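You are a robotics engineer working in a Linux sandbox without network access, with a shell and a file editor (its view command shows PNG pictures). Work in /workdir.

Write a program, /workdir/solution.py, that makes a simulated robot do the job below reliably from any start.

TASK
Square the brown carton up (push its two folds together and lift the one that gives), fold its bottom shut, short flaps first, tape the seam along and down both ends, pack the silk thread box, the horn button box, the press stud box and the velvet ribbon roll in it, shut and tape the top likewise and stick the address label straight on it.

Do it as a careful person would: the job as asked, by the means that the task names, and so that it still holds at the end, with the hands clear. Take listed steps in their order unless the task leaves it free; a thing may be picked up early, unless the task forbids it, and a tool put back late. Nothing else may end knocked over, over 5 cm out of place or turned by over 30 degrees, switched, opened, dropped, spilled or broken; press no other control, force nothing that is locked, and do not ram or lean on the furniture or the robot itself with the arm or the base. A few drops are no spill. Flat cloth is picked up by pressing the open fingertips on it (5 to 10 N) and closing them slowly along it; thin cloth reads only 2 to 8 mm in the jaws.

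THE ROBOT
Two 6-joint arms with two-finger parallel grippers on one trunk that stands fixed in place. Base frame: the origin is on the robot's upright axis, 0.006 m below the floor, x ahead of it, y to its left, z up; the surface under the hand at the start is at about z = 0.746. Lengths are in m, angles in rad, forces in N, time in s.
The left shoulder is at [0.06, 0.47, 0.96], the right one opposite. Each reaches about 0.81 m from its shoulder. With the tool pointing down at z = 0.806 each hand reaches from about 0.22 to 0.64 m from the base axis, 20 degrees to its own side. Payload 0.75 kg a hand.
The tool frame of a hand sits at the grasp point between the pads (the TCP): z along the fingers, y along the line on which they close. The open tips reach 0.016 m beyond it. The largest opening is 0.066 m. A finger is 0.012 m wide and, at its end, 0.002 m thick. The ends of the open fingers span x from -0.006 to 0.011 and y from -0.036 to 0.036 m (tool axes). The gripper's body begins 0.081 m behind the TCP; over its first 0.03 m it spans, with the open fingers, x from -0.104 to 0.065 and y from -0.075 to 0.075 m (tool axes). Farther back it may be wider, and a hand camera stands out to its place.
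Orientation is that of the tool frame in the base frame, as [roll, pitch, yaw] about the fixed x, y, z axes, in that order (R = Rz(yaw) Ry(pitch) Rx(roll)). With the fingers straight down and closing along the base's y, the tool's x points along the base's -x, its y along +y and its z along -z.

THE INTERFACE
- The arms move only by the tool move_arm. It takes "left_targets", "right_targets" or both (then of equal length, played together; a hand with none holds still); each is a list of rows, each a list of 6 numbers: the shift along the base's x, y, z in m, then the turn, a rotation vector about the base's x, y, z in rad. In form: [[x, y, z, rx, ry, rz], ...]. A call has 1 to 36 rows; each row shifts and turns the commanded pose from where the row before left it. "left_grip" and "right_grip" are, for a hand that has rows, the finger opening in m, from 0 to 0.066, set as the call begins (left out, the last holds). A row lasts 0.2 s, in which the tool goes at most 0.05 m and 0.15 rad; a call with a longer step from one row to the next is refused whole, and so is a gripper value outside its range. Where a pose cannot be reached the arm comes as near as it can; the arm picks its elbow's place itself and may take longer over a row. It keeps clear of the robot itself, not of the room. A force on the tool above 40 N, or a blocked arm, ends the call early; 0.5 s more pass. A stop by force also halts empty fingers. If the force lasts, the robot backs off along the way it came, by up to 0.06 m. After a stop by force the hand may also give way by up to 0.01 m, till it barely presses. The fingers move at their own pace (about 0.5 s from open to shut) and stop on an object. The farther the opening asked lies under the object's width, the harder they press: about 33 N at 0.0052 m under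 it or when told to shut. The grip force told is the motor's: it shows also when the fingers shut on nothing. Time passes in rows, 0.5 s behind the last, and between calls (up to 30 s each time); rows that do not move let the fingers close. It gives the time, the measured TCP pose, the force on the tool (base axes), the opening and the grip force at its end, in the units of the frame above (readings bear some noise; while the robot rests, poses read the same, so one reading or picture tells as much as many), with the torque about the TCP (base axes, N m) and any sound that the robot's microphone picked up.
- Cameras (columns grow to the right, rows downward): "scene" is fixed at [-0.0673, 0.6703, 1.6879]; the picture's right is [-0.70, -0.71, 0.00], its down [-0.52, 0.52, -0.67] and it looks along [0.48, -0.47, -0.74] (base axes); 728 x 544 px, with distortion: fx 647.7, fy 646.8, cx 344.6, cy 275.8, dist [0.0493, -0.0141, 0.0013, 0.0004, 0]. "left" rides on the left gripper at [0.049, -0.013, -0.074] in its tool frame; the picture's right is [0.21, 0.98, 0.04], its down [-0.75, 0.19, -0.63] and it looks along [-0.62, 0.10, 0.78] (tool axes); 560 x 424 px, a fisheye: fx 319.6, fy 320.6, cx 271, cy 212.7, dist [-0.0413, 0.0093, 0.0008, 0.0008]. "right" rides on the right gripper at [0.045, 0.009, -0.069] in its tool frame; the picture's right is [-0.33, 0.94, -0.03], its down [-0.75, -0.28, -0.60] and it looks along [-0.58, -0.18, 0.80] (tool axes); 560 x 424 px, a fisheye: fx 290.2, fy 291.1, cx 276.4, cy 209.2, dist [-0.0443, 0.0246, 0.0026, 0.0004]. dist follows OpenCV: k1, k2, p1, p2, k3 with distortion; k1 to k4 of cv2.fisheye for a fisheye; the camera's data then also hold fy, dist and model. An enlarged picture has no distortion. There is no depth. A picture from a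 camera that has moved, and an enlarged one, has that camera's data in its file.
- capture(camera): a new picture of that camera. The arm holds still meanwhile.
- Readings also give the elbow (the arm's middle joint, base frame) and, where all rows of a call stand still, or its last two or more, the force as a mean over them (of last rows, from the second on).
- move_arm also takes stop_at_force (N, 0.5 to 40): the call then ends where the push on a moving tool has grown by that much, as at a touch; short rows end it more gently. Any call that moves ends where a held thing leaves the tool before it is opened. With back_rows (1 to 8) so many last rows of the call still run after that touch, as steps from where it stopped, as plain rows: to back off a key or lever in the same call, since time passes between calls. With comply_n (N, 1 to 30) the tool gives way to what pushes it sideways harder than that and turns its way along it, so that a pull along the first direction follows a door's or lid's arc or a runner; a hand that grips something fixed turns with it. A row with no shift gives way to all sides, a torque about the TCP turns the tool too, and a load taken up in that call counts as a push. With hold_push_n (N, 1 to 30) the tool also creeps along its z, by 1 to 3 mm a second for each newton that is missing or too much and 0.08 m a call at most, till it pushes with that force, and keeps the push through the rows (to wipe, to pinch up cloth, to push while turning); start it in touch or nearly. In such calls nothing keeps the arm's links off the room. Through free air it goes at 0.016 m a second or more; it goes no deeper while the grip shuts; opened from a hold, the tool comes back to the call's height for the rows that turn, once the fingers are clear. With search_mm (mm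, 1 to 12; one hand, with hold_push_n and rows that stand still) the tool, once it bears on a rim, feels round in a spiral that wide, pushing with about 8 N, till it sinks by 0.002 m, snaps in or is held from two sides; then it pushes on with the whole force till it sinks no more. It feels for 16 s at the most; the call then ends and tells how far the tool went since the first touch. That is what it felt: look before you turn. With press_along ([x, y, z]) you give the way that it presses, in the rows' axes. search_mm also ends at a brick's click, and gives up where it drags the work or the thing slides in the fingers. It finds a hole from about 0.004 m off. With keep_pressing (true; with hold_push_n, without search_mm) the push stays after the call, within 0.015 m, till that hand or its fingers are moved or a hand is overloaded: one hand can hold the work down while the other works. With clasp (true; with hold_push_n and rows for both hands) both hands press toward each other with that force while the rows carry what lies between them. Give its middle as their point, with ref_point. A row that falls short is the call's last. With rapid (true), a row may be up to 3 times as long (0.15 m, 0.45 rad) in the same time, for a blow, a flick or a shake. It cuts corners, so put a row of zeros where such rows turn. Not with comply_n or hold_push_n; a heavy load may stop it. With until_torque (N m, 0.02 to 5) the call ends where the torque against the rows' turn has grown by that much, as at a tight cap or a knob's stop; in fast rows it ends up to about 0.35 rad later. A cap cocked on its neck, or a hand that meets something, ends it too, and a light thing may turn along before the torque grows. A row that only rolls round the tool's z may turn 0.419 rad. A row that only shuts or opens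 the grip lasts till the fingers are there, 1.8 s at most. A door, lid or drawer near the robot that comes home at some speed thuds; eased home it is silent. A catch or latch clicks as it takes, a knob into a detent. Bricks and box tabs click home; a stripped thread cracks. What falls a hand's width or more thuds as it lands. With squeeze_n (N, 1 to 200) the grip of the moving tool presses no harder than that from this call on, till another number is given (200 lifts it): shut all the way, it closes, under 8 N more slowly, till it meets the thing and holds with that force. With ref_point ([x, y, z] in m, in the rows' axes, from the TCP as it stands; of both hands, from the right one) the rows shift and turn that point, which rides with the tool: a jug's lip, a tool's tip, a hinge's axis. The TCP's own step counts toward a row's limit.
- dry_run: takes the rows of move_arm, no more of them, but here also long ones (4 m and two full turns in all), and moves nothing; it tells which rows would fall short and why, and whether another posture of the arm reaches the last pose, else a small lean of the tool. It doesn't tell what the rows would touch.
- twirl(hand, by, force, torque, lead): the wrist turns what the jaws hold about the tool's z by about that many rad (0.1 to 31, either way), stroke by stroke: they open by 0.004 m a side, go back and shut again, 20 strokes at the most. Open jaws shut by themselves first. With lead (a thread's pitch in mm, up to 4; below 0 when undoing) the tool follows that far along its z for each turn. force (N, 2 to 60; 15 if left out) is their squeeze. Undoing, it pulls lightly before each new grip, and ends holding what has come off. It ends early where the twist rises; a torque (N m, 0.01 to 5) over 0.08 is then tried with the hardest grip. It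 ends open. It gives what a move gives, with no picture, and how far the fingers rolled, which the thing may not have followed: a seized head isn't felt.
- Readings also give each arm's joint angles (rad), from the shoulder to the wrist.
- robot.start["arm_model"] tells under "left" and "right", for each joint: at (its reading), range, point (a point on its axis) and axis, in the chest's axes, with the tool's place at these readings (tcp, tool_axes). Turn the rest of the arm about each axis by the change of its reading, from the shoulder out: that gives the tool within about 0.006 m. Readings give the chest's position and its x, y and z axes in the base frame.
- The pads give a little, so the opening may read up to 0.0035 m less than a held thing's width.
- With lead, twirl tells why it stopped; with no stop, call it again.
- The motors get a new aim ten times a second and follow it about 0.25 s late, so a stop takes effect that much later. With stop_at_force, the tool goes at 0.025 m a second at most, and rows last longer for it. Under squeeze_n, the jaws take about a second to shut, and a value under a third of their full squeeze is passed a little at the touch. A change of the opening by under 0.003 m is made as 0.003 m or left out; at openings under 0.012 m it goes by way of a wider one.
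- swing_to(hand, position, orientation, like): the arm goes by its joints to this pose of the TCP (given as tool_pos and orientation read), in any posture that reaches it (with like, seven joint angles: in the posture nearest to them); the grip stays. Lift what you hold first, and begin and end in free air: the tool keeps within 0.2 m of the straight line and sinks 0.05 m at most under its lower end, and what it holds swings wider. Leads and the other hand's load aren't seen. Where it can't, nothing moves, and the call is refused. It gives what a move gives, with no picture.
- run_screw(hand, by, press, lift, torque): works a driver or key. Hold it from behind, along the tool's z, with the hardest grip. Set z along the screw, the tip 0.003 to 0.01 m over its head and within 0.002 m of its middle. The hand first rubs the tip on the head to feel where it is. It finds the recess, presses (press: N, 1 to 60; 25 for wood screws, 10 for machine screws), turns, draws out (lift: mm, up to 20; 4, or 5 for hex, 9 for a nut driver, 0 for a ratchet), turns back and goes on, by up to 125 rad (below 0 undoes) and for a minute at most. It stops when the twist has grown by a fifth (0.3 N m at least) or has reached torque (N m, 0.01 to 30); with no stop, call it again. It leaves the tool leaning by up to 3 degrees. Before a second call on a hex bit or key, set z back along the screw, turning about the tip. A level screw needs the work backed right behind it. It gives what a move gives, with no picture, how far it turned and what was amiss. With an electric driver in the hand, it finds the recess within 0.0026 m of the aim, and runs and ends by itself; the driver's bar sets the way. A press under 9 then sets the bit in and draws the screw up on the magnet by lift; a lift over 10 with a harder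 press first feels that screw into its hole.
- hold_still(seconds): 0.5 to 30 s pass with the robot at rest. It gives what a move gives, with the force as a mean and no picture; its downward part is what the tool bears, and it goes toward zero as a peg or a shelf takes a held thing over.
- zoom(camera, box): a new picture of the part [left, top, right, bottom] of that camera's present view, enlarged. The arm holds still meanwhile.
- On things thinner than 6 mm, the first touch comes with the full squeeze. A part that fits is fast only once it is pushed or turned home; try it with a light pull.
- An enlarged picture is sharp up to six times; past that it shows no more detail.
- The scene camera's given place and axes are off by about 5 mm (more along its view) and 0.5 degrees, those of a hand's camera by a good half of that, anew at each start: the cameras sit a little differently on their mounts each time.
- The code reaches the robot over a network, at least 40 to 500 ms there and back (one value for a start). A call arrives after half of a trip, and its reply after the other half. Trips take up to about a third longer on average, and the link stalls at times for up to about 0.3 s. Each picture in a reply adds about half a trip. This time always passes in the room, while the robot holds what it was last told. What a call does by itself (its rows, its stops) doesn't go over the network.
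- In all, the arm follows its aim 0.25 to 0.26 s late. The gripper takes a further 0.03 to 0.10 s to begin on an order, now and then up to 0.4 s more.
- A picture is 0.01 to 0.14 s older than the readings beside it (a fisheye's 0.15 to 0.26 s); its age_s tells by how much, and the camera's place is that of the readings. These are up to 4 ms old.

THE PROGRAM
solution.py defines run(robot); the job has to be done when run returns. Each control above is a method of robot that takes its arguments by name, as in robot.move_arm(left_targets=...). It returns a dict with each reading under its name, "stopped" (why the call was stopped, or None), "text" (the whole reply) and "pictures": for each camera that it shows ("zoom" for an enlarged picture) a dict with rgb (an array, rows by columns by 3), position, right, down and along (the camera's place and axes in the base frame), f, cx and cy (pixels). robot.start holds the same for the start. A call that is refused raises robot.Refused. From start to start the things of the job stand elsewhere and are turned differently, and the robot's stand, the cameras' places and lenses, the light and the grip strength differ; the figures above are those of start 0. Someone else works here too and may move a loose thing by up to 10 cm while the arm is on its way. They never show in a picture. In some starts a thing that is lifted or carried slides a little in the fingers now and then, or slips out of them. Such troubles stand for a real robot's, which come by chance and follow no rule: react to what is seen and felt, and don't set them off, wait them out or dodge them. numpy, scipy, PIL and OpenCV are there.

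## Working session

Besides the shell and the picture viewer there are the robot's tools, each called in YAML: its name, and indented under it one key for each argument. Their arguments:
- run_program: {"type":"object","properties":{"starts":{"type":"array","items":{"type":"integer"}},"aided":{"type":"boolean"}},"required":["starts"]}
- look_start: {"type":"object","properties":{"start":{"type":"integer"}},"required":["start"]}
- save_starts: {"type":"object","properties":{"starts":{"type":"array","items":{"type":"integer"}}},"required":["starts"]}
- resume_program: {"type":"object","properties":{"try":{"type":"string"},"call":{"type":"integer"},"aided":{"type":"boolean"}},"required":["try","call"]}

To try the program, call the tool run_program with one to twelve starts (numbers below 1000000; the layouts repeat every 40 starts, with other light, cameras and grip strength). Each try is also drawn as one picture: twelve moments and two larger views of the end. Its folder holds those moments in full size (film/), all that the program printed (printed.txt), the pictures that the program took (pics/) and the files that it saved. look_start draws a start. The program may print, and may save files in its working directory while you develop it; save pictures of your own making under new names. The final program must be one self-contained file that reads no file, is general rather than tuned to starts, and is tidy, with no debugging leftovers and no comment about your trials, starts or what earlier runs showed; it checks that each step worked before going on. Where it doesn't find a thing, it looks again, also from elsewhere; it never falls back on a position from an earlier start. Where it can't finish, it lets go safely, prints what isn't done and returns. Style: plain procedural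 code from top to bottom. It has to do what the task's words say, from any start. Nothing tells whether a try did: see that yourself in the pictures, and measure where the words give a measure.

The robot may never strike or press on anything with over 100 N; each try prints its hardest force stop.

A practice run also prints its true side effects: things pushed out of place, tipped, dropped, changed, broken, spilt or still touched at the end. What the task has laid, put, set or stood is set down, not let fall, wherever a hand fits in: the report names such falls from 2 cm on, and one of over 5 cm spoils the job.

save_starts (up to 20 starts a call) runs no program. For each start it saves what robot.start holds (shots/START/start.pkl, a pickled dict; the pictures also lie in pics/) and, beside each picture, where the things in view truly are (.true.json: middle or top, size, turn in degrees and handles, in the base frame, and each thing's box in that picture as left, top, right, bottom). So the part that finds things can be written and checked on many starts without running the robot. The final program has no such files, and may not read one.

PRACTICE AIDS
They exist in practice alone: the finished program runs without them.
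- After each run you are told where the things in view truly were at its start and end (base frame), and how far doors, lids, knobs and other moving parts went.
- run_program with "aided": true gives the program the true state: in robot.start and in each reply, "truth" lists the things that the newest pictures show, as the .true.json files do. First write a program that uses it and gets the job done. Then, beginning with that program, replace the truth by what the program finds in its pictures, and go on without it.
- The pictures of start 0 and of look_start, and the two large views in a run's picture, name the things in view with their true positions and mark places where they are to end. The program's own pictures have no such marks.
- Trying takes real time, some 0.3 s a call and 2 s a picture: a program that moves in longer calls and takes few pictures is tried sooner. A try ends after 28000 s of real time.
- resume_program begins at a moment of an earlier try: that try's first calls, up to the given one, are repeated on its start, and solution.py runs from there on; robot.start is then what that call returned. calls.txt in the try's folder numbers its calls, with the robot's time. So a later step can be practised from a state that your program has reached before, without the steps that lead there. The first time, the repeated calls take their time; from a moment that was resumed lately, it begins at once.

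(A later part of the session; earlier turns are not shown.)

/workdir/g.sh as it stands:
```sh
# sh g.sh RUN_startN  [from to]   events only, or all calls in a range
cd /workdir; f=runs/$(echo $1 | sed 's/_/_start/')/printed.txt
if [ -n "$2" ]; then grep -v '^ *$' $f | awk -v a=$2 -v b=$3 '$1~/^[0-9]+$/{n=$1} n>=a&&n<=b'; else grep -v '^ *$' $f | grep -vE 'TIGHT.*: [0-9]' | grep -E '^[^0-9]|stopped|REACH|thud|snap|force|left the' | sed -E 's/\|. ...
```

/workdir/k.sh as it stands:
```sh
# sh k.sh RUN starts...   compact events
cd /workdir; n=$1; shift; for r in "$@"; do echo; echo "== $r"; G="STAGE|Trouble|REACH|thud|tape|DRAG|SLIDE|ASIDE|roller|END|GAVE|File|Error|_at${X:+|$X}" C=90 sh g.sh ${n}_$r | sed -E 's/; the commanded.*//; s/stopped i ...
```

run_program:
  starts: [66,69,63,65,40,45,47,48,49,54]
  aided: true

```text
start 66: the program ran to its end; ended at 1812 s after 754 calls; force stops 0; side effects: none; picture: runs/116_start66/film.png
truly, at the start (base frame, m): brown carton middle [0.469, -0.073, 0.761], turned -93.0 degrees; silk thread box middle [0.345, 0.125, 0.776], turned 87.0 degrees; brown carton inside top [0.424, -0.07, 0.838], turned -93.0 degrees; horn button box middle [0.336, 0.25, 0.775], turned -7.0 degrees; press stud box middle [0.464, 0.294, 0.77], turned 176.0 degrees; velvet ribbon roll middle [0.452, 0.092, 0.774], turned -171.0 degrees; address label middle [0.556, 0.148, 0.834], turned -93.0 degrees; label feeder middle [0.582, 0.146, 0.797], turned -93.0 degrees; brown carton left bottom flap middle [0.386, -0.038, 0.768], turned to 0.0 degrees (shut 90.0, open 0.0); brown carton front bottom flap middle [0.38, -0.067, 0.761], turned to 0.0 degrees (shut 90.0, open 0.0); brown carton back bottom flap middle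 [0.371, -0.217, 0.77], turned to 0.0 degrees (shut 90.0, open 0.0); brown carton left wall middle [0.47, -0.043, 0.768], turned to 2.0 degrees (shut 90.0, open 0.0); black project board middle [0.459, -0.147, 0.753], turned -93.0 degrees; brown carton back wall middle [0.46, -0.222, 0.77], turned to 178.0 degrees (shut 90.0, open 0.0); brown carton left top flap middle [0.555, -0.047, 0.768], turned to 0.0 degrees (shut 90.0, open 0.0); brown carton front top flap middle [0.557, -0.078, 0.761], turned to 0.0 degrees (shut 90.0, open 0.0)
truly, at the end (base frame, m): brown carton middle [0.453, -0.132, 0.812], turned -54.0 degrees; address label middle [0.378, -0.162, 0.864], turned -144.0 degrees; red tape gun middle [0.448, -0.466, 0.788], turned 7.0 degrees; brown carton back wall middle [0.328, -0.221, 0.812], turned to 89.8 degrees (shut 90.0, open 0.0); brown carton back top flap middle [0.359, -0.198, 0.862], turned to 90.3 degrees (shut 90.0, open 0.0); brown carton right wall middle [0.453, -0.263, 0.812], turned to 90.2 degrees (shut 90.0, open 0.0); brown carton back bottom flap middle [0.359, -0.198, 0.761], turned to 90.0 degrees (shut 90.0, open 0.0); brown carton front top flap middle [0.422, -0.154, 0.862], turned to 90.2 degrees (shut 90.0, open 0.0); brown carton left top flap middle [0.35, -0.121, 0.858], turned to 89.9 degrees (shut 90.0, open 0.0); brown carton left wall middle [0.328, -0.089, 0.812], turned to 90.2 degrees (shut 90.0, open 0.0); black project board middle [0.459, -0.147, 0.753], turned -93.0 degrees
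truly, parts that move: brown carton left bottom flap turns from 90 (shut) to 0 (open) degrees: 0 at the start, 0 to 140.1 on the way, 89.7 at the end; brown carton front bottom flap turns from 90 (shut) to 0 (open) degrees: 0 at the start, 0 to 90.3 on the way, 90 at the end; brown carton back bottom flap turns from 90 (shut) to 0 (open) degrees: 0 at the start, -2.2 to 90.3 on the way, 90 at the end; brown carton left wall turns from 90 (shut) to 0 (open) degrees: 2 at the start, 2 to 135 on the way, 90.2 at the end; brown carton back wall turns from 90 (shut) to 0 (open) degrees: 178 at the start, 45 to 178 on the way, 89.8 at the end; brown carton left top flap turns from 90 (shut) to 0 (open) degrees: 0 at the start, -45.6 to 138.4 on the way, 89.9 at the end; brown carton front top flap turns from 90 (shut) to 0 (open) degrees: 0 at the start, -62.5 to 90.3 on the way, 90.2 at the end; brown carton back top flap turns from 90 (shut) to 0 (open) degrees: 0 at the start, -62.8 to 90.3 on the way, 90.3 at the end

start 69: the program ran to its end; ended at 1859 s after 757 calls; force stops 0; side effects: none; picture: runs/116_start69/film.png
truly, at the start (base frame, m): brown carton middle [0.407, -0.143, 0.746], turned -89.0 degrees; silk thread box middle [0.294, 0.008, 0.759], turned 87.0 degrees; brown carton inside top [0.362, -0.143, 0.822], turned -89.0 degrees; horn button box middle [0.306, 0.164, 0.758], turned 67.0 degrees; press stud box middle [0.388, 0.186, 0.756], turned -26.0 degrees; velvet ribbon roll middle [0.404, 0.016, 0.758], turned 56.0 degrees; address label middle [0.503, 0.067, 0.819], turned -89.0 degrees; brown carton left wall middle [0.407, -0.112, 0.752], turned to 2.0 degrees (shut 90.0, open 0.0); brown carton left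 bottom flap middle [0.322, -0.114, 0.752], turned to 0.0 degrees (shut 90.0, open 0.0); brown carton front bottom flap middle [0.318, -0.144, 0.746], turned to 0.0 degrees (shut 90.0, open 0.0); brown carton back wall middle [0.41, -0.292, 0.755], turned to 178.0 degrees (shut 90.0, open 0.0); black project board middle [0.426, -0.234, 0.738], turned -89.0 degrees; brown carton back bottom flap middle [0.321, -0.294, 0.755], turned to 0.0 degrees (shut 90.0, open 0.0); brown carton left top flap middle [0.491, -0.111, 0.752], turned to 0.0 degrees (shut 90.0, open 0.0); brown carton front top flap middle [0.496, -0.141, 0.746], turned to 0.0 degrees (shut 90.0, open 0.0); brown carton back top flap middle [0.498, -0.291, 0.755], turned to 0.0 degrees (shut 90.0, open 0.0)
truly, at the end (base frame, m): brown carton middle [0.441, -0.11, 0.796], turned -50.0 degrees; brown carton inside top [0.382, -0.159, 0.752], turned -50.0 degrees; address label middle [0.369, -0.144, 0.849], turned -140.0 degrees; red tape gun middle [0.437, -0.553, 0.773], turned 11.0 degrees; brown carton back wall middle [0.321, -0.206, 0.796], turned to 89.3 degrees (shut 90.0, open 0.0); brown carton back top flap middle [0.351, -0.182, 0.847], turned to 90.2 degrees (shut 90.0, open 0.0); brown carton right top flap middle [0.425, -0.211, 0.843], turned to 90.0 degrees (shut 90.0, open 0.0); brown carton right wall middle [0.449, -0.241, 0.796], turned to 90.7 degrees (shut 90.0, open 0.0); black project board middle [0.426, -0.234, 0.738], turned -89.0 degrees; brown carton back bottom flap middle [0.351, -0.182, 0.746], turned to 90.0 degrees (shut 90.0, open 0.0); brown carton front top flap middle [0.411, -0.134, 0.847], turned to 90.3 degrees (shut 90.0, open 0.0); brown carton left top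 flap middle [0.337, -0.106, 0.843], turned to 90.0 degrees (shut 90.0, open 0.0)
truly, parts that move: brown carton left wall turns from 90 (shut) to 0 (open) degrees: 2 at the start, 2 to 135 on the way, 90.7 at the end; brown carton left bottom flap turns from 90 (shut) to 0 (open) degrees: 0 at the start, 0 to 138.1 on the way, 89.7 at the end; brown carton front bottom flap turns from 90 (shut) to 0 (open) degrees: 0 at the start, -0.6 to 90.3 on the way, 90 at the end; brown carton back wall turns from 90 (shut) to 0 (open) degrees: 178 at the start, 45 to 178 on the way, 89.3 at the end; brown carton back bottom flap turns from 90 (shut) to 0 (open) degrees: 0 at the start, -1.7 to 90.3 on the way, 90 at the end; brown carton left top flap turns from 90 (shut) to 0 (open) degrees: 0 at the start, -43.8 to 141.2 on the way, 90 at the end; brown carton front top flap turns from 90 (shut) to 0 (open) degrees: 0 at the start, -55.9 to 90.3 on the way, 90.3 at the end; brown carton back top flap turns from 90 (shut) to 0 (open) degrees: 0 at the start, -56.3 to 90.3 on the way, 90.2 at the end

start 63: the program ran to its end; ended at 1533 s after 740 calls; force stops 0; side effects: none; picture: runs/116_start63/film.png
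truly, at the start (base frame, m): silk thread box middle [0.333, 0.081, 0.774], turned 105.0 degrees; brown carton inside top [0.421, -0.088, 0.837], turned -84.0 degrees; horn button box middle [0.307, 0.186, 0.773], turned 104.0 degrees; press stud box middle [0.418, 0.18, 0.771], turned -165.0 degrees; velvet ribbon roll middle [0.43, 0.067, 0.773], turned -165.0 degrees; address label middle [0.516, 0.149, 0.834], turned -84.0 degrees; brown carton front bottom flap middle [0.377, -0.092, 0.76], turned to 0.0 degrees (shut 90.0, open 0.0); brown carton left bottom flap middle [0.378, -0.062, 0.767], turned to 0.0 degrees (shut 90.0, open 0.0); brown carton back bottom flap middle [0.393, -0.241, 0.769], turned to 0.0 degrees (shut 90.0, open 0.0); black project board middle [0.468, -0.158, 0.752], turned -84.0 degrees; brown carton left wall middle [0.462, -0.053, 0.767], turned to 2.0 degrees (shut 90.0, open 0.0); brown carton back wall middle [0.481, -0.232, 0.769], turned to 178.0 degrees (shut 90.0, open 0.0); brown carton right bottom flap middle [0.4, -0.271, 0.763], turned to -0.0 degrees (shut 90.0, open 0.0); brown carton right wall middle [0.485, -0.262, 0.763], turned to 2.0 degrees (shut 90.0, open 0.0); brown carton left top flap middle [0.546, -0.044, 0.767], turned to 0.0 degrees (shut 90.0, open 0.0); brown carton front top flap middle [0.554, -0.073, 0.76], turned to 0.0 degrees (shut 90.0, open 0.0)
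truly, at the end (base frame, m): brown carton middle [0.479, -0.123, 0.811], turned -52.0 degrees; address label middle [0.405, -0.155, 0.863], turned -143.0 degrees; red tape gun middle [0.514, -0.477, 0.787], turned 17.0 degrees; brown carton back wall middle [0.357, -0.217, 0.811], turned to 90.1 degrees (shut 90.0, open 0.0); brown carton right top flap middle [0.46, -0.224, 0.858], turned to 90.0 degrees (shut 90.0, open 0.0); brown carton back top flap middle [0.388, -0.193, 0.861], turned to 90.3 degrees (shut 90.0, open 0.0); brown carton right wall middle [0.483, -0.254, 0.811], turned to 89.9 degrees (shut 90.0, open 0.0); brown carton back bottom flap middle [0.388, -0.193, 0.76], turned to 90.0 degrees (shut 90.0, open 0.0); brown carton front top flap middle [0.449, -0.146, 0.861], turned to 90.3 degrees (shut 90.0, open 0.0); brown carton left top flap middle [0.376, -0.115, 0.858], turned to 90.0 degrees (shut 90.0, open 0.0); black project board middle [0.468, -0.158, 0.752], turned -84.0 degrees; brown carton left wall middle [0.353, -0.085, 0.811], turned to 89.9 degrees (shut 90.0, open 0.0)
truly, parts that move: brown carton front bottom flap turns from 90 (shut) to 0 (open) degrees: 0 at the start, 0 to 90.3 on the way, 90 at the end; brown carton left bottom flap turns from 90 (shut) to 0 (open) degrees: 0 at the start, 0 to 140.3 on the way, 89.7 at the end; brown carton back bottom flap turns from 90 (shut) to 0 (open) degrees: 0 at the start, -1.7 to 90.3 on the way, 90 at the end; brown carton left wall turns from 90 (shut) to 0 (open) degrees: 2 at the start, 2 to 135 on the way, 89.9 at the end; brown carton back wall turns from 90 (shut) to 0 (open) degrees: 178 at the start, 45 to 178 on the way, 90.1 at the end; brown carton right bottom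 flap turns from 90 (shut) to 0 (open) degrees: -0 at the start, -0 to 104.5 on the way, 89.7 at the end; brown carton right wall turns from 90 (shut) to 0 (open) degrees: 2 at the start, 2 to 135 on the way, 89.9 at the end; brown carton left top flap turns from 90 (shut) to 0 (open) degrees: 0 at the start, -47.4 to 139 on the way, 90 at the end

start 65: the program ran to its end; ended at 464 s after 268 calls; force stops 0; side effects: none; picture: runs/116_start65/film.png
truly, at the start (base frame, m): brown carton middle [0.44, -0.198, 0.759], turned -94.0 degrees; silk thread box middle [0.301, 0.025, 0.773], turned 24.0 degrees; brown carton inside top [0.396, -0.195, 0.836], turned -94.0 degrees; horn button box middle [0.341, 0.135, 0.772], turned 150.0 degrees; press stud box middle [0.461, 0.134, 0.77], turned 10.0 degrees; velvet ribbon roll middle [0.427, 0.0, 0.771], turned -179.0 degrees; address label middle [0.532, 0.02, 0.832], turned -94.0 degrees; brown carton back wall middle [0.428, -0.348, 0.768], turned to 178.0 degrees (shut 90.0, open 0.0); black project board middle [0.429, -0.273, 0.751], turned -94.0 degrees; brown carton back bottom flap middle [0.34, -0.341, 0.768], turned to 0.0 degrees (shut 90.0, open 0.0); brown carton left wall middle [0.442, -0.168, 0.766], turned to 2.0 degrees (shut 90.0, open 0.0); brown carton back top flap middle [0.517, -0.355, 0.768], turned to 0.0 degrees (shut 90.0, open 0.0); brown carton right wall middle [0.426, -0.378, 0.762], turned to 2.0 degrees (shut 90.0, open 0.0); label feeder middle [0.558, 0.018, 0.795], turned -94.0 degrees; brown carton front bottom flap middle [0.351, -0.191, 0.759], turned to 0.0 degrees (shut 90.0, open 0.0); brown carton front top flap middle [0.529, -0.205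, 0.759], turned to 0.0 degrees (shut 90.0, open 0.0)
truly, at the end (base frame, m): brown carton middle [0.398, -0.183, 0.759], turned -90.0 degrees; silk thread box middle [0.301, 0.025, 0.773], turned 24.0 degrees; brown carton inside top [0.354, -0.183, 0.836], turned -90.0 degrees; horn button box middle [0.341, 0.135, 0.772], turned 150.0 degrees; press stud box middle [0.461, 0.134, 0.77], turned 10.0 degrees; velvet ribbon roll middle [0.409, 0.049, 0.771], turned -179.0 degrees; address label middle [0.532, 0.02, 0.832], turned -94.0 degrees; brown carton back bottom flap middle [0.31, -0.333, 0.768], turned to 0.0 degrees (shut 90.0, open 0.0); brown carton right bottom flap middle [0.314, -0.364, 0.762], turned to -0.0 degrees (shut 90.0, open 0.0); brown carton back wall middle [0.399, -0.333, 0.768], turned to 178.0 degrees (shut 90.0, open 0.0); brown carton right wall middle [0.399, -0.363, 0.762], turned to 2.0 degrees (shut 90.0, open 0.0); brown carton left bottom flap middle [0.313, -0.153, 0.766], turned to 0.0 degrees (shut 90.0, open 0.0); brown carton front bottom flap middle [0.309, -0.184, 0.759], turned to 0.0 degrees (shut 90.0, open 0.0); black project board middle [0.429, -0.273, 0.751], turned -94.0 degrees; brown carton left wall middle [0.398, -0.153, 0.766], turned to 2.0 degrees (shut 90.0, open 0.0); brown carton back top flap middle [0.488, -0.332, 0.768], turned to 0.0 degrees (shut 90.0, open 0.0)
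truly, parts that move: brown carton back wall turns from 90 (shut) to 0 (open) degrees: 178 at the start, 178 to 178 on the way, 178 at the end; brown carton back bottom flap turns from 90 (shut) to 0 (open) degrees: 0 at the start, 0 to 0 on the way, 0 at the end; brown carton left wall turns from 90 (shut) to 0 (open) degrees: 2 at the start, 2 to 2 on the way, 2 at the end; brown carton back top flap turns from 90 (shut) to 0 (open) degrees: 0 at the start, 0 to 0 on the way, 0 at the end; brown carton right wall turns from 90 (shut) to 0 (open) degrees: 2 at the start, 2 to 2 on the way, 2 at the end; brown carton front bottom flap turns from 90 (shut) to 0 (open) degrees: 0 at the start, 0 to 0 on the way, 0 at the end; brown carton front top flap turns from 90 (shut) to 0 (open) degrees: 0 at the start, 0 to 0 on the way, 0 at the end; brown carton left bottom flap turns from 90 (shut) to 0 (open) degrees: 0 at the start, 0 to 0 on the way, 0 at the end

start 40: the program ran to its end; ended at 1709 s after 795 calls; force stops 0; side effects: velvet ribbon roll was let fall 2 cm into its place; picture: runs/116_start40/film.png
truly, at the start (base frame, m): silk thread box middle [0.355, -0.164, 0.775], turned 58.0 degrees; brown carton inside top [0.507, -0.189, 0.836], turned -87.0 degrees; horn button box middle [0.329, 0.082, 0.774], turned -88.0 degrees; press stud box middle [0.527, 0.143, 0.772], turned -30.0 degrees; velvet ribbon roll middle [0.408, -0.018, 0.772], turned 62.0 degrees; address label middle [0.551, 0.016, 0.833], turned -90.0 degrees; brown carton back bottom flap middle [0.472, -0.342, 0.769], turned to 0.0 degrees (shut 90.0, open 0.0); black project board middle [0.469, -0.283, 0.752], turned -90.0 degrees; brown carton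 right bottom flap middle [0.477, -0.371, 0.762], turned to -0.0 degrees (shut 90.0, open 0.0); brown carton front bottom flap middle [0.462, -0.192, 0.76], turned to 0.0 degrees (shut 90.0, open 0.0); brown carton left bottom flap middle [0.464, -0.162, 0.766], turned to 0.0 degrees (shut 90.0, open 0.0); brown carton back wall middle [0.56, -0.336, 0.769], turned to 178.0 degrees (shut 90.0, open 0.0); brown carton right wall middle [0.562, -0.366, 0.762], turned to 2.0 degrees (shut 90.0, open 0.0); brown carton left wall middle [0.549, -0.156, 0.766], turned to 2.0 degrees (shut 90.0, open 0.0); brown carton back top flap middle [0.649, -0.331, 0.769], turned to 0.0 degrees (shut 90.0, open 0.0); brown carton right top flap middle [0.647, -0.361, 0.762], turned to -0.0 degrees (shut 90.0, open 0.0)
truly, at the end (base frame, m): brown carton middle [0.475, -0.113, 0.81], turned -51.0 degrees; address label middle [0.407, -0.148, 0.863], turned -140.0 degrees; red tape gun middle [0.475, -0.601, 0.787], turned 11.0 degrees; brown carton back wall middle [0.355, -0.209, 0.81], turned to 89.8 degrees (shut 90.0, open 0.0); black project board middle [0.469, -0.283, 0.752], turned -90.0 degrees; brown carton right top flap middle [0.459, -0.214, 0.857], turned to 90.0 degrees (shut 90.0, open 0.0); brown carton right wall middle [0.482, -0.244, 0.81], turned to 90.2 degrees (shut 90.0, open 0.0); brown carton back top flap middle [0.385, -0.185, 0.861], turned to 90.3 degrees (shut 90.0, open 0.0); brown carton back bottom flap middle [0.385, -0.185, 0.76], turned to 90.0 degrees (shut 90.0, open 0.0); brown carton front top flap middle [0.446, -0.137, 0.861], turned to 90.3 degrees (shut 90.0, open 0.0)
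truly, parts that move: brown carton back bottom flap turns from 90 (shut) to 0 (open) degrees: 0 at the start, -2 to 90.3 on the way, 90 at the end; brown carton right bottom flap turns from 90 (shut) to 0 (open) degrees: -0 at the start, -0 to 104 on the way, 89.7 at the end; brown carton front bottom flap turns from 90 (shut) to 0 (open) degrees: 0 at the start, -0.2 to 90.3 on the way, 90 at the end; brown carton left bottom flap turns from 90 (shut) to 0 (open) degrees: 0 at the start, -0.1 to 139.2 on the way, 89.7 at the end; brown carton back wall turns from 90 (shut) to 0 (open) degrees: 178 at the start, 45 to 178 on the way, 89.8 at the end; brown carton right wall turns from 90 (shut) to 0 (open) degrees: 2 at the start, 2 to 135 on the way, 90.2 at the end; brown carton left wall turns from 90 (shut) to 0 (open) degrees: 2 at the start, 2 to 135 on the way, 90.2 at the end; brown carton back top flap turns from 90 (shut) to 0 (open) degrees: 0 at the start, -64.6 to 90.3 on the way, 90.3 at the end

start 45: the program ran to its end; ended at 1652 s after 752 calls; force stops 0; side effects: none; picture: runs/116_start45/film.png
truly, at the start (base frame, m): brown carton middle [0.472, -0.018, 0.747], turned -78.0 degrees; silk thread box middle [0.278, 0.161, 0.761], turned 115.0 degrees; brown carton inside top [0.429, -0.028, 0.824], turned -78.0 degrees; horn button box middle [0.282, 0.283, 0.76], turned -42.0 degrees; press stud box middle [0.371, 0.286, 0.758], turned -38.0 degrees; velvet ribbon roll middle [0.381, 0.182, 0.76], turned -131.0 degrees; address label middle [0.5, 0.217, 0.82], turned -78.0 degrees; brown carton left bottom flap middle [0.383, -0.006, 0.753], turned to 0.0 degrees (shut 90.0, open 0.0); brown carton front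 bottom flap middle [0.386, -0.037, 0.747], turned to 0.0 degrees (shut 90.0, open 0.0); label feeder middle [0.525, 0.223, 0.783], turned -78.0 degrees; brown carton back bottom flap middle [0.416, -0.183, 0.756], turned to 0.0 degrees (shut 90.0, open 0.0); brown carton left wall middle [0.466, 0.011, 0.753], turned to 2.0 degrees (shut 90.0, open 0.0); brown carton right bottom flap middle [0.426, -0.212, 0.749], turned to -0.0 degrees (shut 90.0, open 0.0); black project board middle [0.483, -0.093, 0.739], turned -78.0 degrees; brown carton back wall middle [0.503, -0.165, 0.756], turned to 178.0 degrees (shut 90.0, open 0.0); brown carton right wall middle [0.509, -0.195, 0.749], turned to 2.0 degrees (shut 90.0, open 0.0)
truly, at the end (base frame, m): brown carton middle [0.471, -0.134, 0.797], turned -56.0 degrees; address label middle [0.394, -0.159, 0.85], turned -147.0 degrees; brown carton right top flap middle [0.446, -0.234, 0.844], turned to 90.0 degrees (shut 90.0, open 0.0); brown carton right wall middle [0.467, -0.266, 0.797], turned to 89.7 degrees (shut 90.0, open 0.0); brown carton back top flap middle [0.375, -0.199, 0.848], turned to 90.2 degrees (shut 90.0, open 0.0); brown carton back wall middle [0.344, -0.22, 0.797], turned to 90.3 degrees (shut 90.0, open 0.0); red tape gun middle [0.556, -0.401, 0.774], turned 22.0 degrees; brown carton front top flap middle [0.44, -0.155, 0.848], turned to 90.3 degrees (shut 90.0, open 0.0); brown carton back bottom flap middle [0.375, -0.199, 0.747], turned to 90.0 degrees (shut 90.0, open 0.0); brown carton left top flap middle [0.37, -0.12, 0.844], turned to 90.0 degrees (shut 90.0, open 0.0); brown carton left wall middle [0.348, -0.088, 0.797], turned to 89.7 degrees (shut 90.0, open 0.0); black project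 board middle [0.483, -0.093, 0.739], turned -78.0 degrees
truly, parts that move: brown carton left bottom flap turns from 90 (shut) to 0 (open) degrees: 0 at the start, 0 to 140.4 on the way, 89.7 at the end; brown carton front bottom flap turns from 90 (shut) to 0 (open) degrees: 0 at the start, 0 to 90.3 on the way, 90 at the end; brown carton back bottom flap turns from 90 (shut) to 0 (open) degrees: 0 at the start, -1.7 to 90.3 on the way, 90 at the end; brown carton left wall turns from 90 (shut) to 0 (open) degrees: 2 at the start, 2 to 135 on the way, 89.7 at the end; brown carton right bottom flap turns from 90 (shut) to 0 (open) degrees: -0 at the start, -0 to 104.5 on the way, 89.7 at the end; brown carton back wall turns from 90 (shut) to 0 (open) degrees: 178 at the start, 45 to 178 on the way, 90.3 at the end; brown carton right wall turns from 90 (shut) to 0 (open) degrees: 2 at the start, 2 to 135 on the way, 89.7 at the end; brown carton left top flap turns from 90 (shut) to 0 (open) degrees: 0 at the start, -46.9 to 141.1 on the way, 90 at the end

start 47: the program ran to its end; ended at 1734 s after 784 calls; force stops 0; side effects: none; picture: runs/116_start47/film.png
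truly, at the start (base frame, m): brown carton middle [0.463, -0.104, 0.755], turned -95.0 degrees; silk thread box middle [0.341, 0.15, 0.769], turned -164.0 degrees; brown carton inside top [0.418, -0.099, 0.831], turned -95.0 degrees; horn button box middle [0.383, 0.252, 0.768], turned 92.0 degrees; press stud box middle [0.545, 0.231, 0.766], turned -151.0 degrees; velvet ribbon roll middle [0.431, 0.134, 0.768], turned 23.0 degrees; address label middle [0.559, 0.113, 0.828], turned -95.0 degrees; label feeder middle [0.585, 0.111, 0.79], turned -95.0 degrees; brown carton left bottom flap middle [0.381, -0.066, 0.761], turned to 0.0 degrees (shut 90.0, open 0.0); brown carton front bottom flap middle [0.374, -0.095, 0.755], turned to 0.0 degrees (shut 90.0, open 0.0); brown carton back bottom flap middle [0.36, -0.244, 0.764], turned to 0.0 degrees (shut 90.0, open 0.0); brown carton right bottom flap middle [0.361, -0.275, 0.757], turned to -0.0 degrees (shut 90.0, open 0.0); brown carton left wall middle [0.465, -0.074, 0.761], turned to 2.0 degrees (shut 90.0, open 0.0); black project board middle [0.45, -0.178, 0.747], turned -95.0 degrees; brown carton back wall middle [0.448, -0.253, 0.764], turned to 178.0 degrees (shut 90.0, open 0.0); brown carton right wall middle [0.445, -0.283, 0.757], turned to 2.0 degrees (shut 90.0, open 0.0)
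truly, at the end (base frame, m): brown carton middle [0.466, -0.122, 0.805], turned -53.0 degrees; address label middle [0.395, -0.152, 0.858], turned -143.0 degrees; red tape gun middle [0.43, -0.495, 0.782], turned 5.0 degrees; brown carton back wall middle [0.344, -0.215, 0.805], turned to 89.7 degrees (shut 90.0, open 0.0); brown carton back top flap middle [0.374, -0.192, 0.856], turned to 90.3 degrees (shut 90.0, open 0.0); brown carton right top flap middle [0.447, -0.223, 0.852], turned to 90.0 degrees (shut 90.0, open 0.0); brown carton right wall middle [0.47, -0.254, 0.805], turned to 90.3 degrees (shut 90.0, open 0.0); brown carton back bottom flap middle [0.374, -0.192, 0.755], turned to 90.0 degrees (shut 90.0, open 0.0); brown carton left top flap middle [0.363, -0.114, 0.852], turned to 90.0 degrees (shut 90.0, open 0.0); brown carton front top flap middle [0.436, -0.146, 0.856], turned to 90.3 degrees (shut 90.0, open 0.0); black project board middle [0.45, -0.178, 0.747], turned -95.0 degrees; brown carton left wall middle [0.34, -0.084, 0.805], turned to 90.3 degrees (shut 90.0, open 0.0)
truly, parts that move: brown carton left bottom flap turns from 90 (shut) to 0 (open) degrees: 0 at the start, 0 to 141.9 on the way, 89.7 at the end; brown carton front bottom flap turns from 90 (shut) to 0 (open) degrees: 0 at the start, -1.3 to 90.3 on the way, 90 at the end; brown carton back bottom flap turns from 90 (shut) to 0 (open) degrees: 0 at the start, -2.8 to 90.3 on the way, 90 at the end; brown carton right bottom flap turns from 90 (shut) to 0 (open) degrees: -0 at the start, -0 to 107.1 on the way, 89.7 at the end; brown carton left wall turns from 90 (shut) to 0 (open) degrees: 2 at the start, 2 to 135 on the way, 90.3 at the end; brown carton back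 wall turns from 90 (shut) to 0 (open) degrees: 178 at the start, 45 to 178 on the way, 89.7 at the end; brown carton right wall turns from 90 (shut) to 0 (open) degrees: 2 at the start, 2 to 135 on the way, 90.3 at the end; brown carton back top flap turns from 90 (shut) to 0 (open) degrees: 0 at the start, -64.5 to 90.3 on the way, 90.3 at the end

start 48: the program ran to its end; ended at 1603 s after 733 calls; force stops 0; side effects: none; picture: runs/116_start48/film.png
truly, at the start (base frame, m): brown carton middle [0.48, -0.12, 0.761], turned -76.0 degrees; silk thread box middle [0.327, 0.023, 0.775], turned 99.0 degrees; brown carton inside top [0.437, -0.131, 0.838], turned -76.0 degrees; horn button box middle [0.332, 0.153, 0.774], turned 88.0 degrees; press stud box middle [0.424, 0.152, 0.772], turned 61.0 degrees; velvet ribbon roll middle [0.431, 0.022, 0.772], turned 29.0 degrees; address label middle [0.527, 0.11, 0.834], turned -83.0 degrees; label feeder middle [0.553, 0.113, 0.797], turned -83.0 degrees; brown carton left bottom flap middle [0.391, -0.111, 0.768], turned to 0.0 degrees (shut 90.0, open 0.0); brown carton front bottom flap middle [0.394, -0.142, 0.761], turned to 0.0 degrees (shut 90.0, open 0.0); brown carton left wall middle [0.473, -0.091, 0.768], turned to 2.0 degrees (shut 90.0, open 0.0); brown carton back bottom flap middle [0.43, -0.287, 0.77], turned to 0.0 degrees (shut 90.0, open 0.0); brown carton left top flap middle [0.556, -0.071, 0.768], turned to 0.0 degrees (shut 90.0, open 0.0); black project board middle [0.485, -0.198, 0.753], turned -83.0 degrees; brown carton right bottom flap middle [0.441, -0.315, 0.764], turned to -0.0 degrees (shut 90.0, open 0.0); brown carton back wall middle [0.516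, -0.266, 0.77], turned to 178.0 degrees (shut 90.0, open 0.0)
truly, at the end (base frame, m): brown carton middle [0.465, -0.127, 0.812], turned -54.0 degrees; address label middle [0.393, -0.155, 0.864], turned -144.0 degrees; red tape gun middle [0.533, -0.512, 0.788], turned 18.0 degrees; brown carton right top flap middle [0.444, -0.228, 0.858], turned to 90.0 degrees (shut 90.0, open 0.0); brown carton right wall middle [0.466, -0.259, 0.812], turned to 90.1 degrees (shut 90.0, open 0.0); brown carton back wall middle [0.341, -0.218, 0.812], turned to 89.9 degrees (shut 90.0, open 0.0); brown carton back top flap middle [0.372, -0.195, 0.862], turned to 90.2 degrees (shut 90.0, open 0.0); brown carton back bottom flap middle [0.372, -0.195, 0.761], turned to 90.0 degrees (shut 90.0, open 0.0); brown carton front top flap middle [0.434, -0.15, 0.862], turned to 90.3 degrees (shut 90.0, open 0.0); black project board middle [0.485, -0.198, 0.753], turned -83.0 degrees; brown carton left top flap middle [0.362, -0.117, 0.858], turned to 90.0 degrees (shut 90.0, open 0.0); brown carton left wall middle [0.34, -0.086, 0.812], turned to 90.1 degrees (shut 90.0, open 0.0)
truly, parts that move: brown carton left bottom flap turns from 90 (shut) to 0 (open) degrees: 0 at the start, -0.2 to 139 on the way, 89.7 at the end; brown carton front bottom flap turns from 90 (shut) to 0 (open) degrees: 0 at the start, -1.4 to 90.3 on the way, 90 at the end; brown carton left wall turns from 90 (shut) to 0 (open) degrees: 2 at the start, 2 to 135 on the way, 90.1 at the end; brown carton back bottom flap turns from 90 (shut) to 0 (open) degrees: 0 at the start, -2.5 to 90.3 on the way, 90 at the end; brown carton left top flap turns from 90 (shut) to 0 (open) degrees: 0 at the start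, -44.6 to 138.7 on the way, 90 at the end; brown carton right bottom flap turns from 90 (shut) to 0 (open) degrees: -0 at the start, -0 to 104.2 on the way, 89.7 at the end; brown carton back wall turns from 90 (shut) to 0 (open) degrees: 178 at the start, 45 to 178 on the way, 89.9 at the end; brown carton right wall turns from 90 (shut) to 0 (open) degrees: 2 at the start, 2 to 135 on the way, 90.1 at the end

start 49: the program ran to its end; ended at 1689 s after 767 calls; force stops 0; side effects: none; picture: runs/116_start49/film.png
truly, at the start (base frame, m): brown carton middle [0.449, -0.078, 0.745], turned -93.0 degrees; silk thread box middle [0.343, 0.147, 0.76], turned -144.0 degrees; brown carton inside top [0.405, -0.076, 0.821], turned -93.0 degrees; horn button box middle [0.376, 0.245, 0.759], turned 87.0 degrees; press stud box middle [0.566, 0.259, 0.757], turned 161.0 degrees; velvet ribbon roll middle [0.427, 0.128, 0.757], turned 50.0 degrees; address label middle [0.535, 0.143, 0.818], turned -93.0 degrees; brown carton left bottom flap middle [0.366, -0.044, 0.751], turned to 0.0 degrees (shut 90.0, open 0.0); brown carton front bottom flap middle [0.361, -0.074, 0.745], turned to 0.0 degrees (shut 90.0, open 0.0); brown carton back bottom flap middle [0.353, -0.223, 0.754], turned to 0.0 degrees (shut 90.0, open 0.0); brown carton left wall middle [0.451, -0.048, 0.751], turned to 2.0 degrees (shut 90.0, open 0.0); label feeder middle [0.561, 0.142, 0.78], turned -93.0 degrees; black project board middle [0.441, -0.153, 0.737], turned -93.0 degrees; brown carton back wall middle [0.442, -0.228, 0.754], turned to 178.0 degrees (shut 90.0, open 0.0); brown carton right bottom flap middle [0.356, -0.254, 0.747], turned to -0.0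 degrees (shut 90.0, open 0.0); brown carton right wall middle [0.44, -0.258, 0.747], turned to 2.0 degrees (shut 90.0, open 0.0)
truly, at the end (base frame, m): brown carton middle [0.459, -0.116, 0.795], turned -52.0 degrees; address label middle [0.384, -0.147, 0.848], turned -143.0 degrees; red tape gun middle [0.433, -0.473, 0.772], turned 7.0 degrees; brown carton back wall middle [0.336, -0.209, 0.795], turned to 89.7 degrees (shut 90.0, open 0.0); brown carton back top flap middle [0.367, -0.185, 0.846], turned to 90.2 degrees (shut 90.0, open 0.0); brown carton right top flap middle [0.44, -0.217, 0.842], turned to 90.0 degrees (shut 90.0, open 0.0); brown carton right wall middle [0.463, -0.247, 0.795], turned to 90.3 degrees (shut 90.0, open 0.0); brown carton back bottom flap middle [0.367, -0.185, 0.745], turned to 90.0 degrees (shut 90.0, open 0.0); brown carton front top flap middle [0.429, -0.139, 0.846], turned to 90.3 degrees (shut 90.0, open 0.0); brown carton left top flap middle [0.355, -0.108, 0.842], turned to 90.0 degrees (shut 90.0, open 0.0); black project board middle [0.44, -0.152, 0.737], turned -93.0 degrees; brown carton left wall middle [0.332, -0.078, 0.795], turned to 90.3 degrees (shut 90.0, open 0.0)
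truly, parts that move: brown carton left bottom flap turns from 90 (shut) to 0 (open) degrees: 0 at the start, 0 to 137.9 on the way, 89.7 at the end; brown carton front bottom flap turns from 90 (shut) to 0 (open) degrees: 0 at the start, -4.8 to 90.3 on the way, 90 at the end; brown carton back bottom flap turns from 90 (shut) to 0 (open) degrees: 0 at the start, -2.1 to 90.3 on the way, 90 at the end; brown carton left wall turns from 90 (shut) to 0 (open) degrees: 2 at the start, 2 to 135 on the way, 90.3 at the end; brown carton back wall turns from 90 (shut) to 0 (open) degrees: 178 at the start, 45 to 178 on the way, 89.7 at the end; brown carton right bottom flap turns from 90 (shut) to 0 (open) degrees: -0 at the start, -0 to 104.1 on the way, 89.7 at the end; brown carton right wall turns from 90 (shut) to 0 (open) degrees: 2 at the start, 2 to 135 on the way, 90.3 at the end; brown carton left top flap turns from 90 (shut) to 0 (open) degrees: 0 at the start, -48.9 to 139 on the way, 90 at the end

start 54: the program ran to its end; ended at 1876 s after 810 calls; force stops 0; side effects: none; picture: runs/116_start54/film.png
truly, at the start (base frame, m): brown carton middle [0.491, -0.257, 0.75], turned -95.0 degrees; silk thread box middle [0.341, -0.077, 0.765], turned 92.0 degrees; brown carton inside top [0.447, -0.253, 0.827], turned -95.0 degrees; horn button box middle [0.379, 0.084, 0.764], turned 149.0 degrees; press stud box middle [0.493, 0.05, 0.762], turned 102.0 degrees; velvet ribbon roll middle [0.467, -0.043, 0.763], turned 80.0 degrees; address label middle [0.587, -0.04, 0.823], turned -95.0 degrees; brown carton back bottom flap middle [0.389, -0.398, 0.759], turned to 0.0 degrees (shut 90.0, open 0.0); brown carton right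 bottom flap middle [0.39, -0.428, 0.752], turned to -0.0 degrees (shut 90.0, open 0.0); brown carton back wall middle [0.477, -0.406, 0.759], turned to 178.0 degrees (shut 90.0, open 0.0); brown carton right wall middle [0.474, -0.436, 0.752], turned to 2.0 degrees (shut 90.0, open 0.0); black project board middle [0.479, -0.331, 0.742], turned -95.0 degrees; brown carton front bottom flap middle [0.403, -0.248, 0.75], turned to 0.0 degrees (shut 90.0, open 0.0); brown carton left bottom flap middle [0.409, -0.219, 0.756], turned to 0.0 degrees (shut 90.0, open 0.0); brown carton back top flap middle [0.566, -0.414, 0.759], turned to 0.0 degrees (shut 90.0, open 0.0); label feeder middle [0.613, -0.042, 0.786], turned -95.0 degrees
truly, at the end (base frame, m): brown carton middle [0.471, -0.139, 0.8], turned -56.0 degrees; address label middle [0.402, -0.164, 0.853], turned -145.0 degrees; red tape gun middle [0.46, -0.647, 0.777], turned 5.0 degrees; black project board middle [0.479, -0.331, 0.742], turned -95.0 degrees; brown carton back wall middle [0.344, -0.225, 0.8], turned to 90.3 degrees (shut 90.0, open 0.0); brown carton right wall middle [0.467, -0.271, 0.8], turned to 89.7 degrees (shut 90.0, open 0.0); brown carton right top flap middle [0.446, -0.239, 0.847], turned to 90.0 degrees (shut 90.0, open 0.0); brown carton back top flap middle [0.376, -0.204, 0.851], turned to 90.3 degrees (shut 90.0, open 0.0); brown carton right bottom flap middle [0.446, -0.239, 0.754], turned to 89.7 degrees (shut 90.0, open 0.0); brown carton back bottom flap middle [0.376, -0.204, 0.75], turned to 90.0 degrees (shut 90.0, open 0.0); brown carton front top flap middle [0.44, -0.16, 0.851], turned to 90.3 degrees (shut 90.0, open 0.0)
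truly, parts that move: brown carton back bottom flap turns from 90 (shut) to 0 (open) degrees: 0 at the start, -1.7 to 90.3 on the way, 90 at the end; brown carton right bottom flap turns from 90 (shut) to 0 (open) degrees: -0 at the start, -0 to 106.6 on the way, 89.7 at the end; brown carton back wall turns from 90 (shut) to 0 (open) degrees: 178 at the start, 45 to 178 on the way, 90.3 at the end; brown carton right wall turns from 90 (shut) to 0 (open) degrees: 2 at the start, 2 to 135 on the way, 89.7 at the end; brown carton front bottom flap turns from 90 (shut) to 0 (open) degrees: 0 at the start, 0 to 90.3 on the way, 90 at the end; brown carton left bottom flap turns from 90 (shut) to 0 (open) degrees: 0 at the start, -0.1 to 141.3 on the way, 89.7 at the end; brown carton back top flap turns from 90 (shut) to 0 (open) degrees: 0 at the start, -64.1 to 90.3 on the way, 90.3 at the end; brown carton right top flap turns from 90 (shut) to 0 (open) degrees: -0 at the start, -58.1 to 108.3 on the way, 90 at the end
```

```bash
cd /workdir && sh g.sh 116_65 | tail -120
```

```text
STAGE survey at 0
 board q0.74/1313 24s 
 y q0.78/1487 board [-2,2,-2] zero [5,-3,-2,-17,12,64] [0,-1,1,1,17,-15] 29s 
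STAGE things at 88
 gun q0.72/161 [1,-3,0] 0 
 label q0.63/92 [-1,-3,2] 
 good q0.76/102 silk [-1,-5,0] 1 [86,46,32] t 0 0 
 good q0.70/87 horn [0,-4,0] 0 [61,49,30] t 0 0 
 good q0.68/82 press [0,-4,0] -1 [71,43,26] t 0 0 
 good q0.83/55 velve [-1,-3,0] 0 [52,52,28] t 0 0 
STAGE square at 125
 flat q0.82/187 [-1,-3,0] 
 ASIDE velve
 good q0.78/137 velve [-1,-4,1] 0 [51,51,27] t 0 0 
 SLIDE [-34,18,0] 0
 flat q0.81/391 [-1,-3,0] miss [0,5,0] 0 
 flat q0.80/199 [-1,-3,1] 
 lying q0.36/821 [0,208,-2] 89 
 lying q0.46/172 [-3,146,-2] 89 
Trouble: the flat carton has been moved
 lying q0.36/985 [-3,57,2] 86 
Trouble: there is no room to reach the left fold
 lying q0.37/1042 [-2,-2,-1] 88 
Trouble: there is no room to reach the left fold
 lying q0.36/893 [-4,58,2] 86 
Trouble: there is no room to reach the left fold
 lying q0.36/1124 [-3,0,4] 85 
Trouble: there is no room to reach the left fold
GAVE UP square
END 268 464
```

```bash
cd /workdir && ls runs/116_start65 | head -60; cat g.sh kk.sh; wc -l src/*.py
```

```text
calls.txt
film
film.png
pics
printed.txt
solution.py
state.pkl
v008_board.jpg
v088_y.jpg
v095_gun.jpg
v099_label.jpg
v103_good.jpg
v117_good.jpg
v121_good.jpg
v125_good.jpg
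v129_flat.jpg
v135_good.jpg
v151_flat.jpg
v157_flat.jpg
v188_lying.jpg
v194_lying.jpg
v216_lying.jpg
v232_lying.jpg
v248_lying.jpg
v264_lying.jpg
# sh g.sh RUN_startN  [from to]   events only, or all calls in a range
cd /workdir; f=runs/$(echo $1 | sed 's/_/_start/')/printed.txt
if [ -n "$2" ]; then grep -v '^ *$' $f | awk -v a=$2 -v b=$3 '$1~/^[0-9]+$/{n=$1} n>=a&&n<=b'; else grep -v '^ *$' $f | grep -vE 'TIGHT.*: [0-9]' | grep -E '^[^0-9]|stopped|REACH|thud|snap|force|left the' | sed -E 's/\|.*//' | grep -E "${G:-.}"; fi | sed -E 's/ [BFLR][BT]=(89|90)//g; s/ +/ /g; s/\[ /[/g; s/W90 //; s/ t90//; s/ g0.0//g; s/ [01]d//g' | cut -c1-${C:-170}
# sh kk.sh RUN starts...   very compact events
cd /workdir; sh k.sh "$@" | sed -E 's/SURVEY 0;THINGS [0-9]+;//; s/roller q0\.[0-9]+\/[0-9]+ \[[-0-9,]+\] \[[-0-9,]+\] slip \[-?[0-9]+,(-?[0-9]+),-?[0-9]+\]/s\1/g; s/tape( [-0-9]+)( [-0-9]+)( [-0-9]+)( [-0-9]+)[-0-9 ]*/T\2\4/g; s/(label -?[0-9]+\.[0-9])[0-9]*/\1/; s/x [RL]\[[^;]*;/;/g' | cut -c1-${C:-700}
   287 src/1_arm.py
   227 src/2_room.py
    74 src/3_things.py
   599 src/4_sight.py
  1213 src/5_job.py
  2400 total
```

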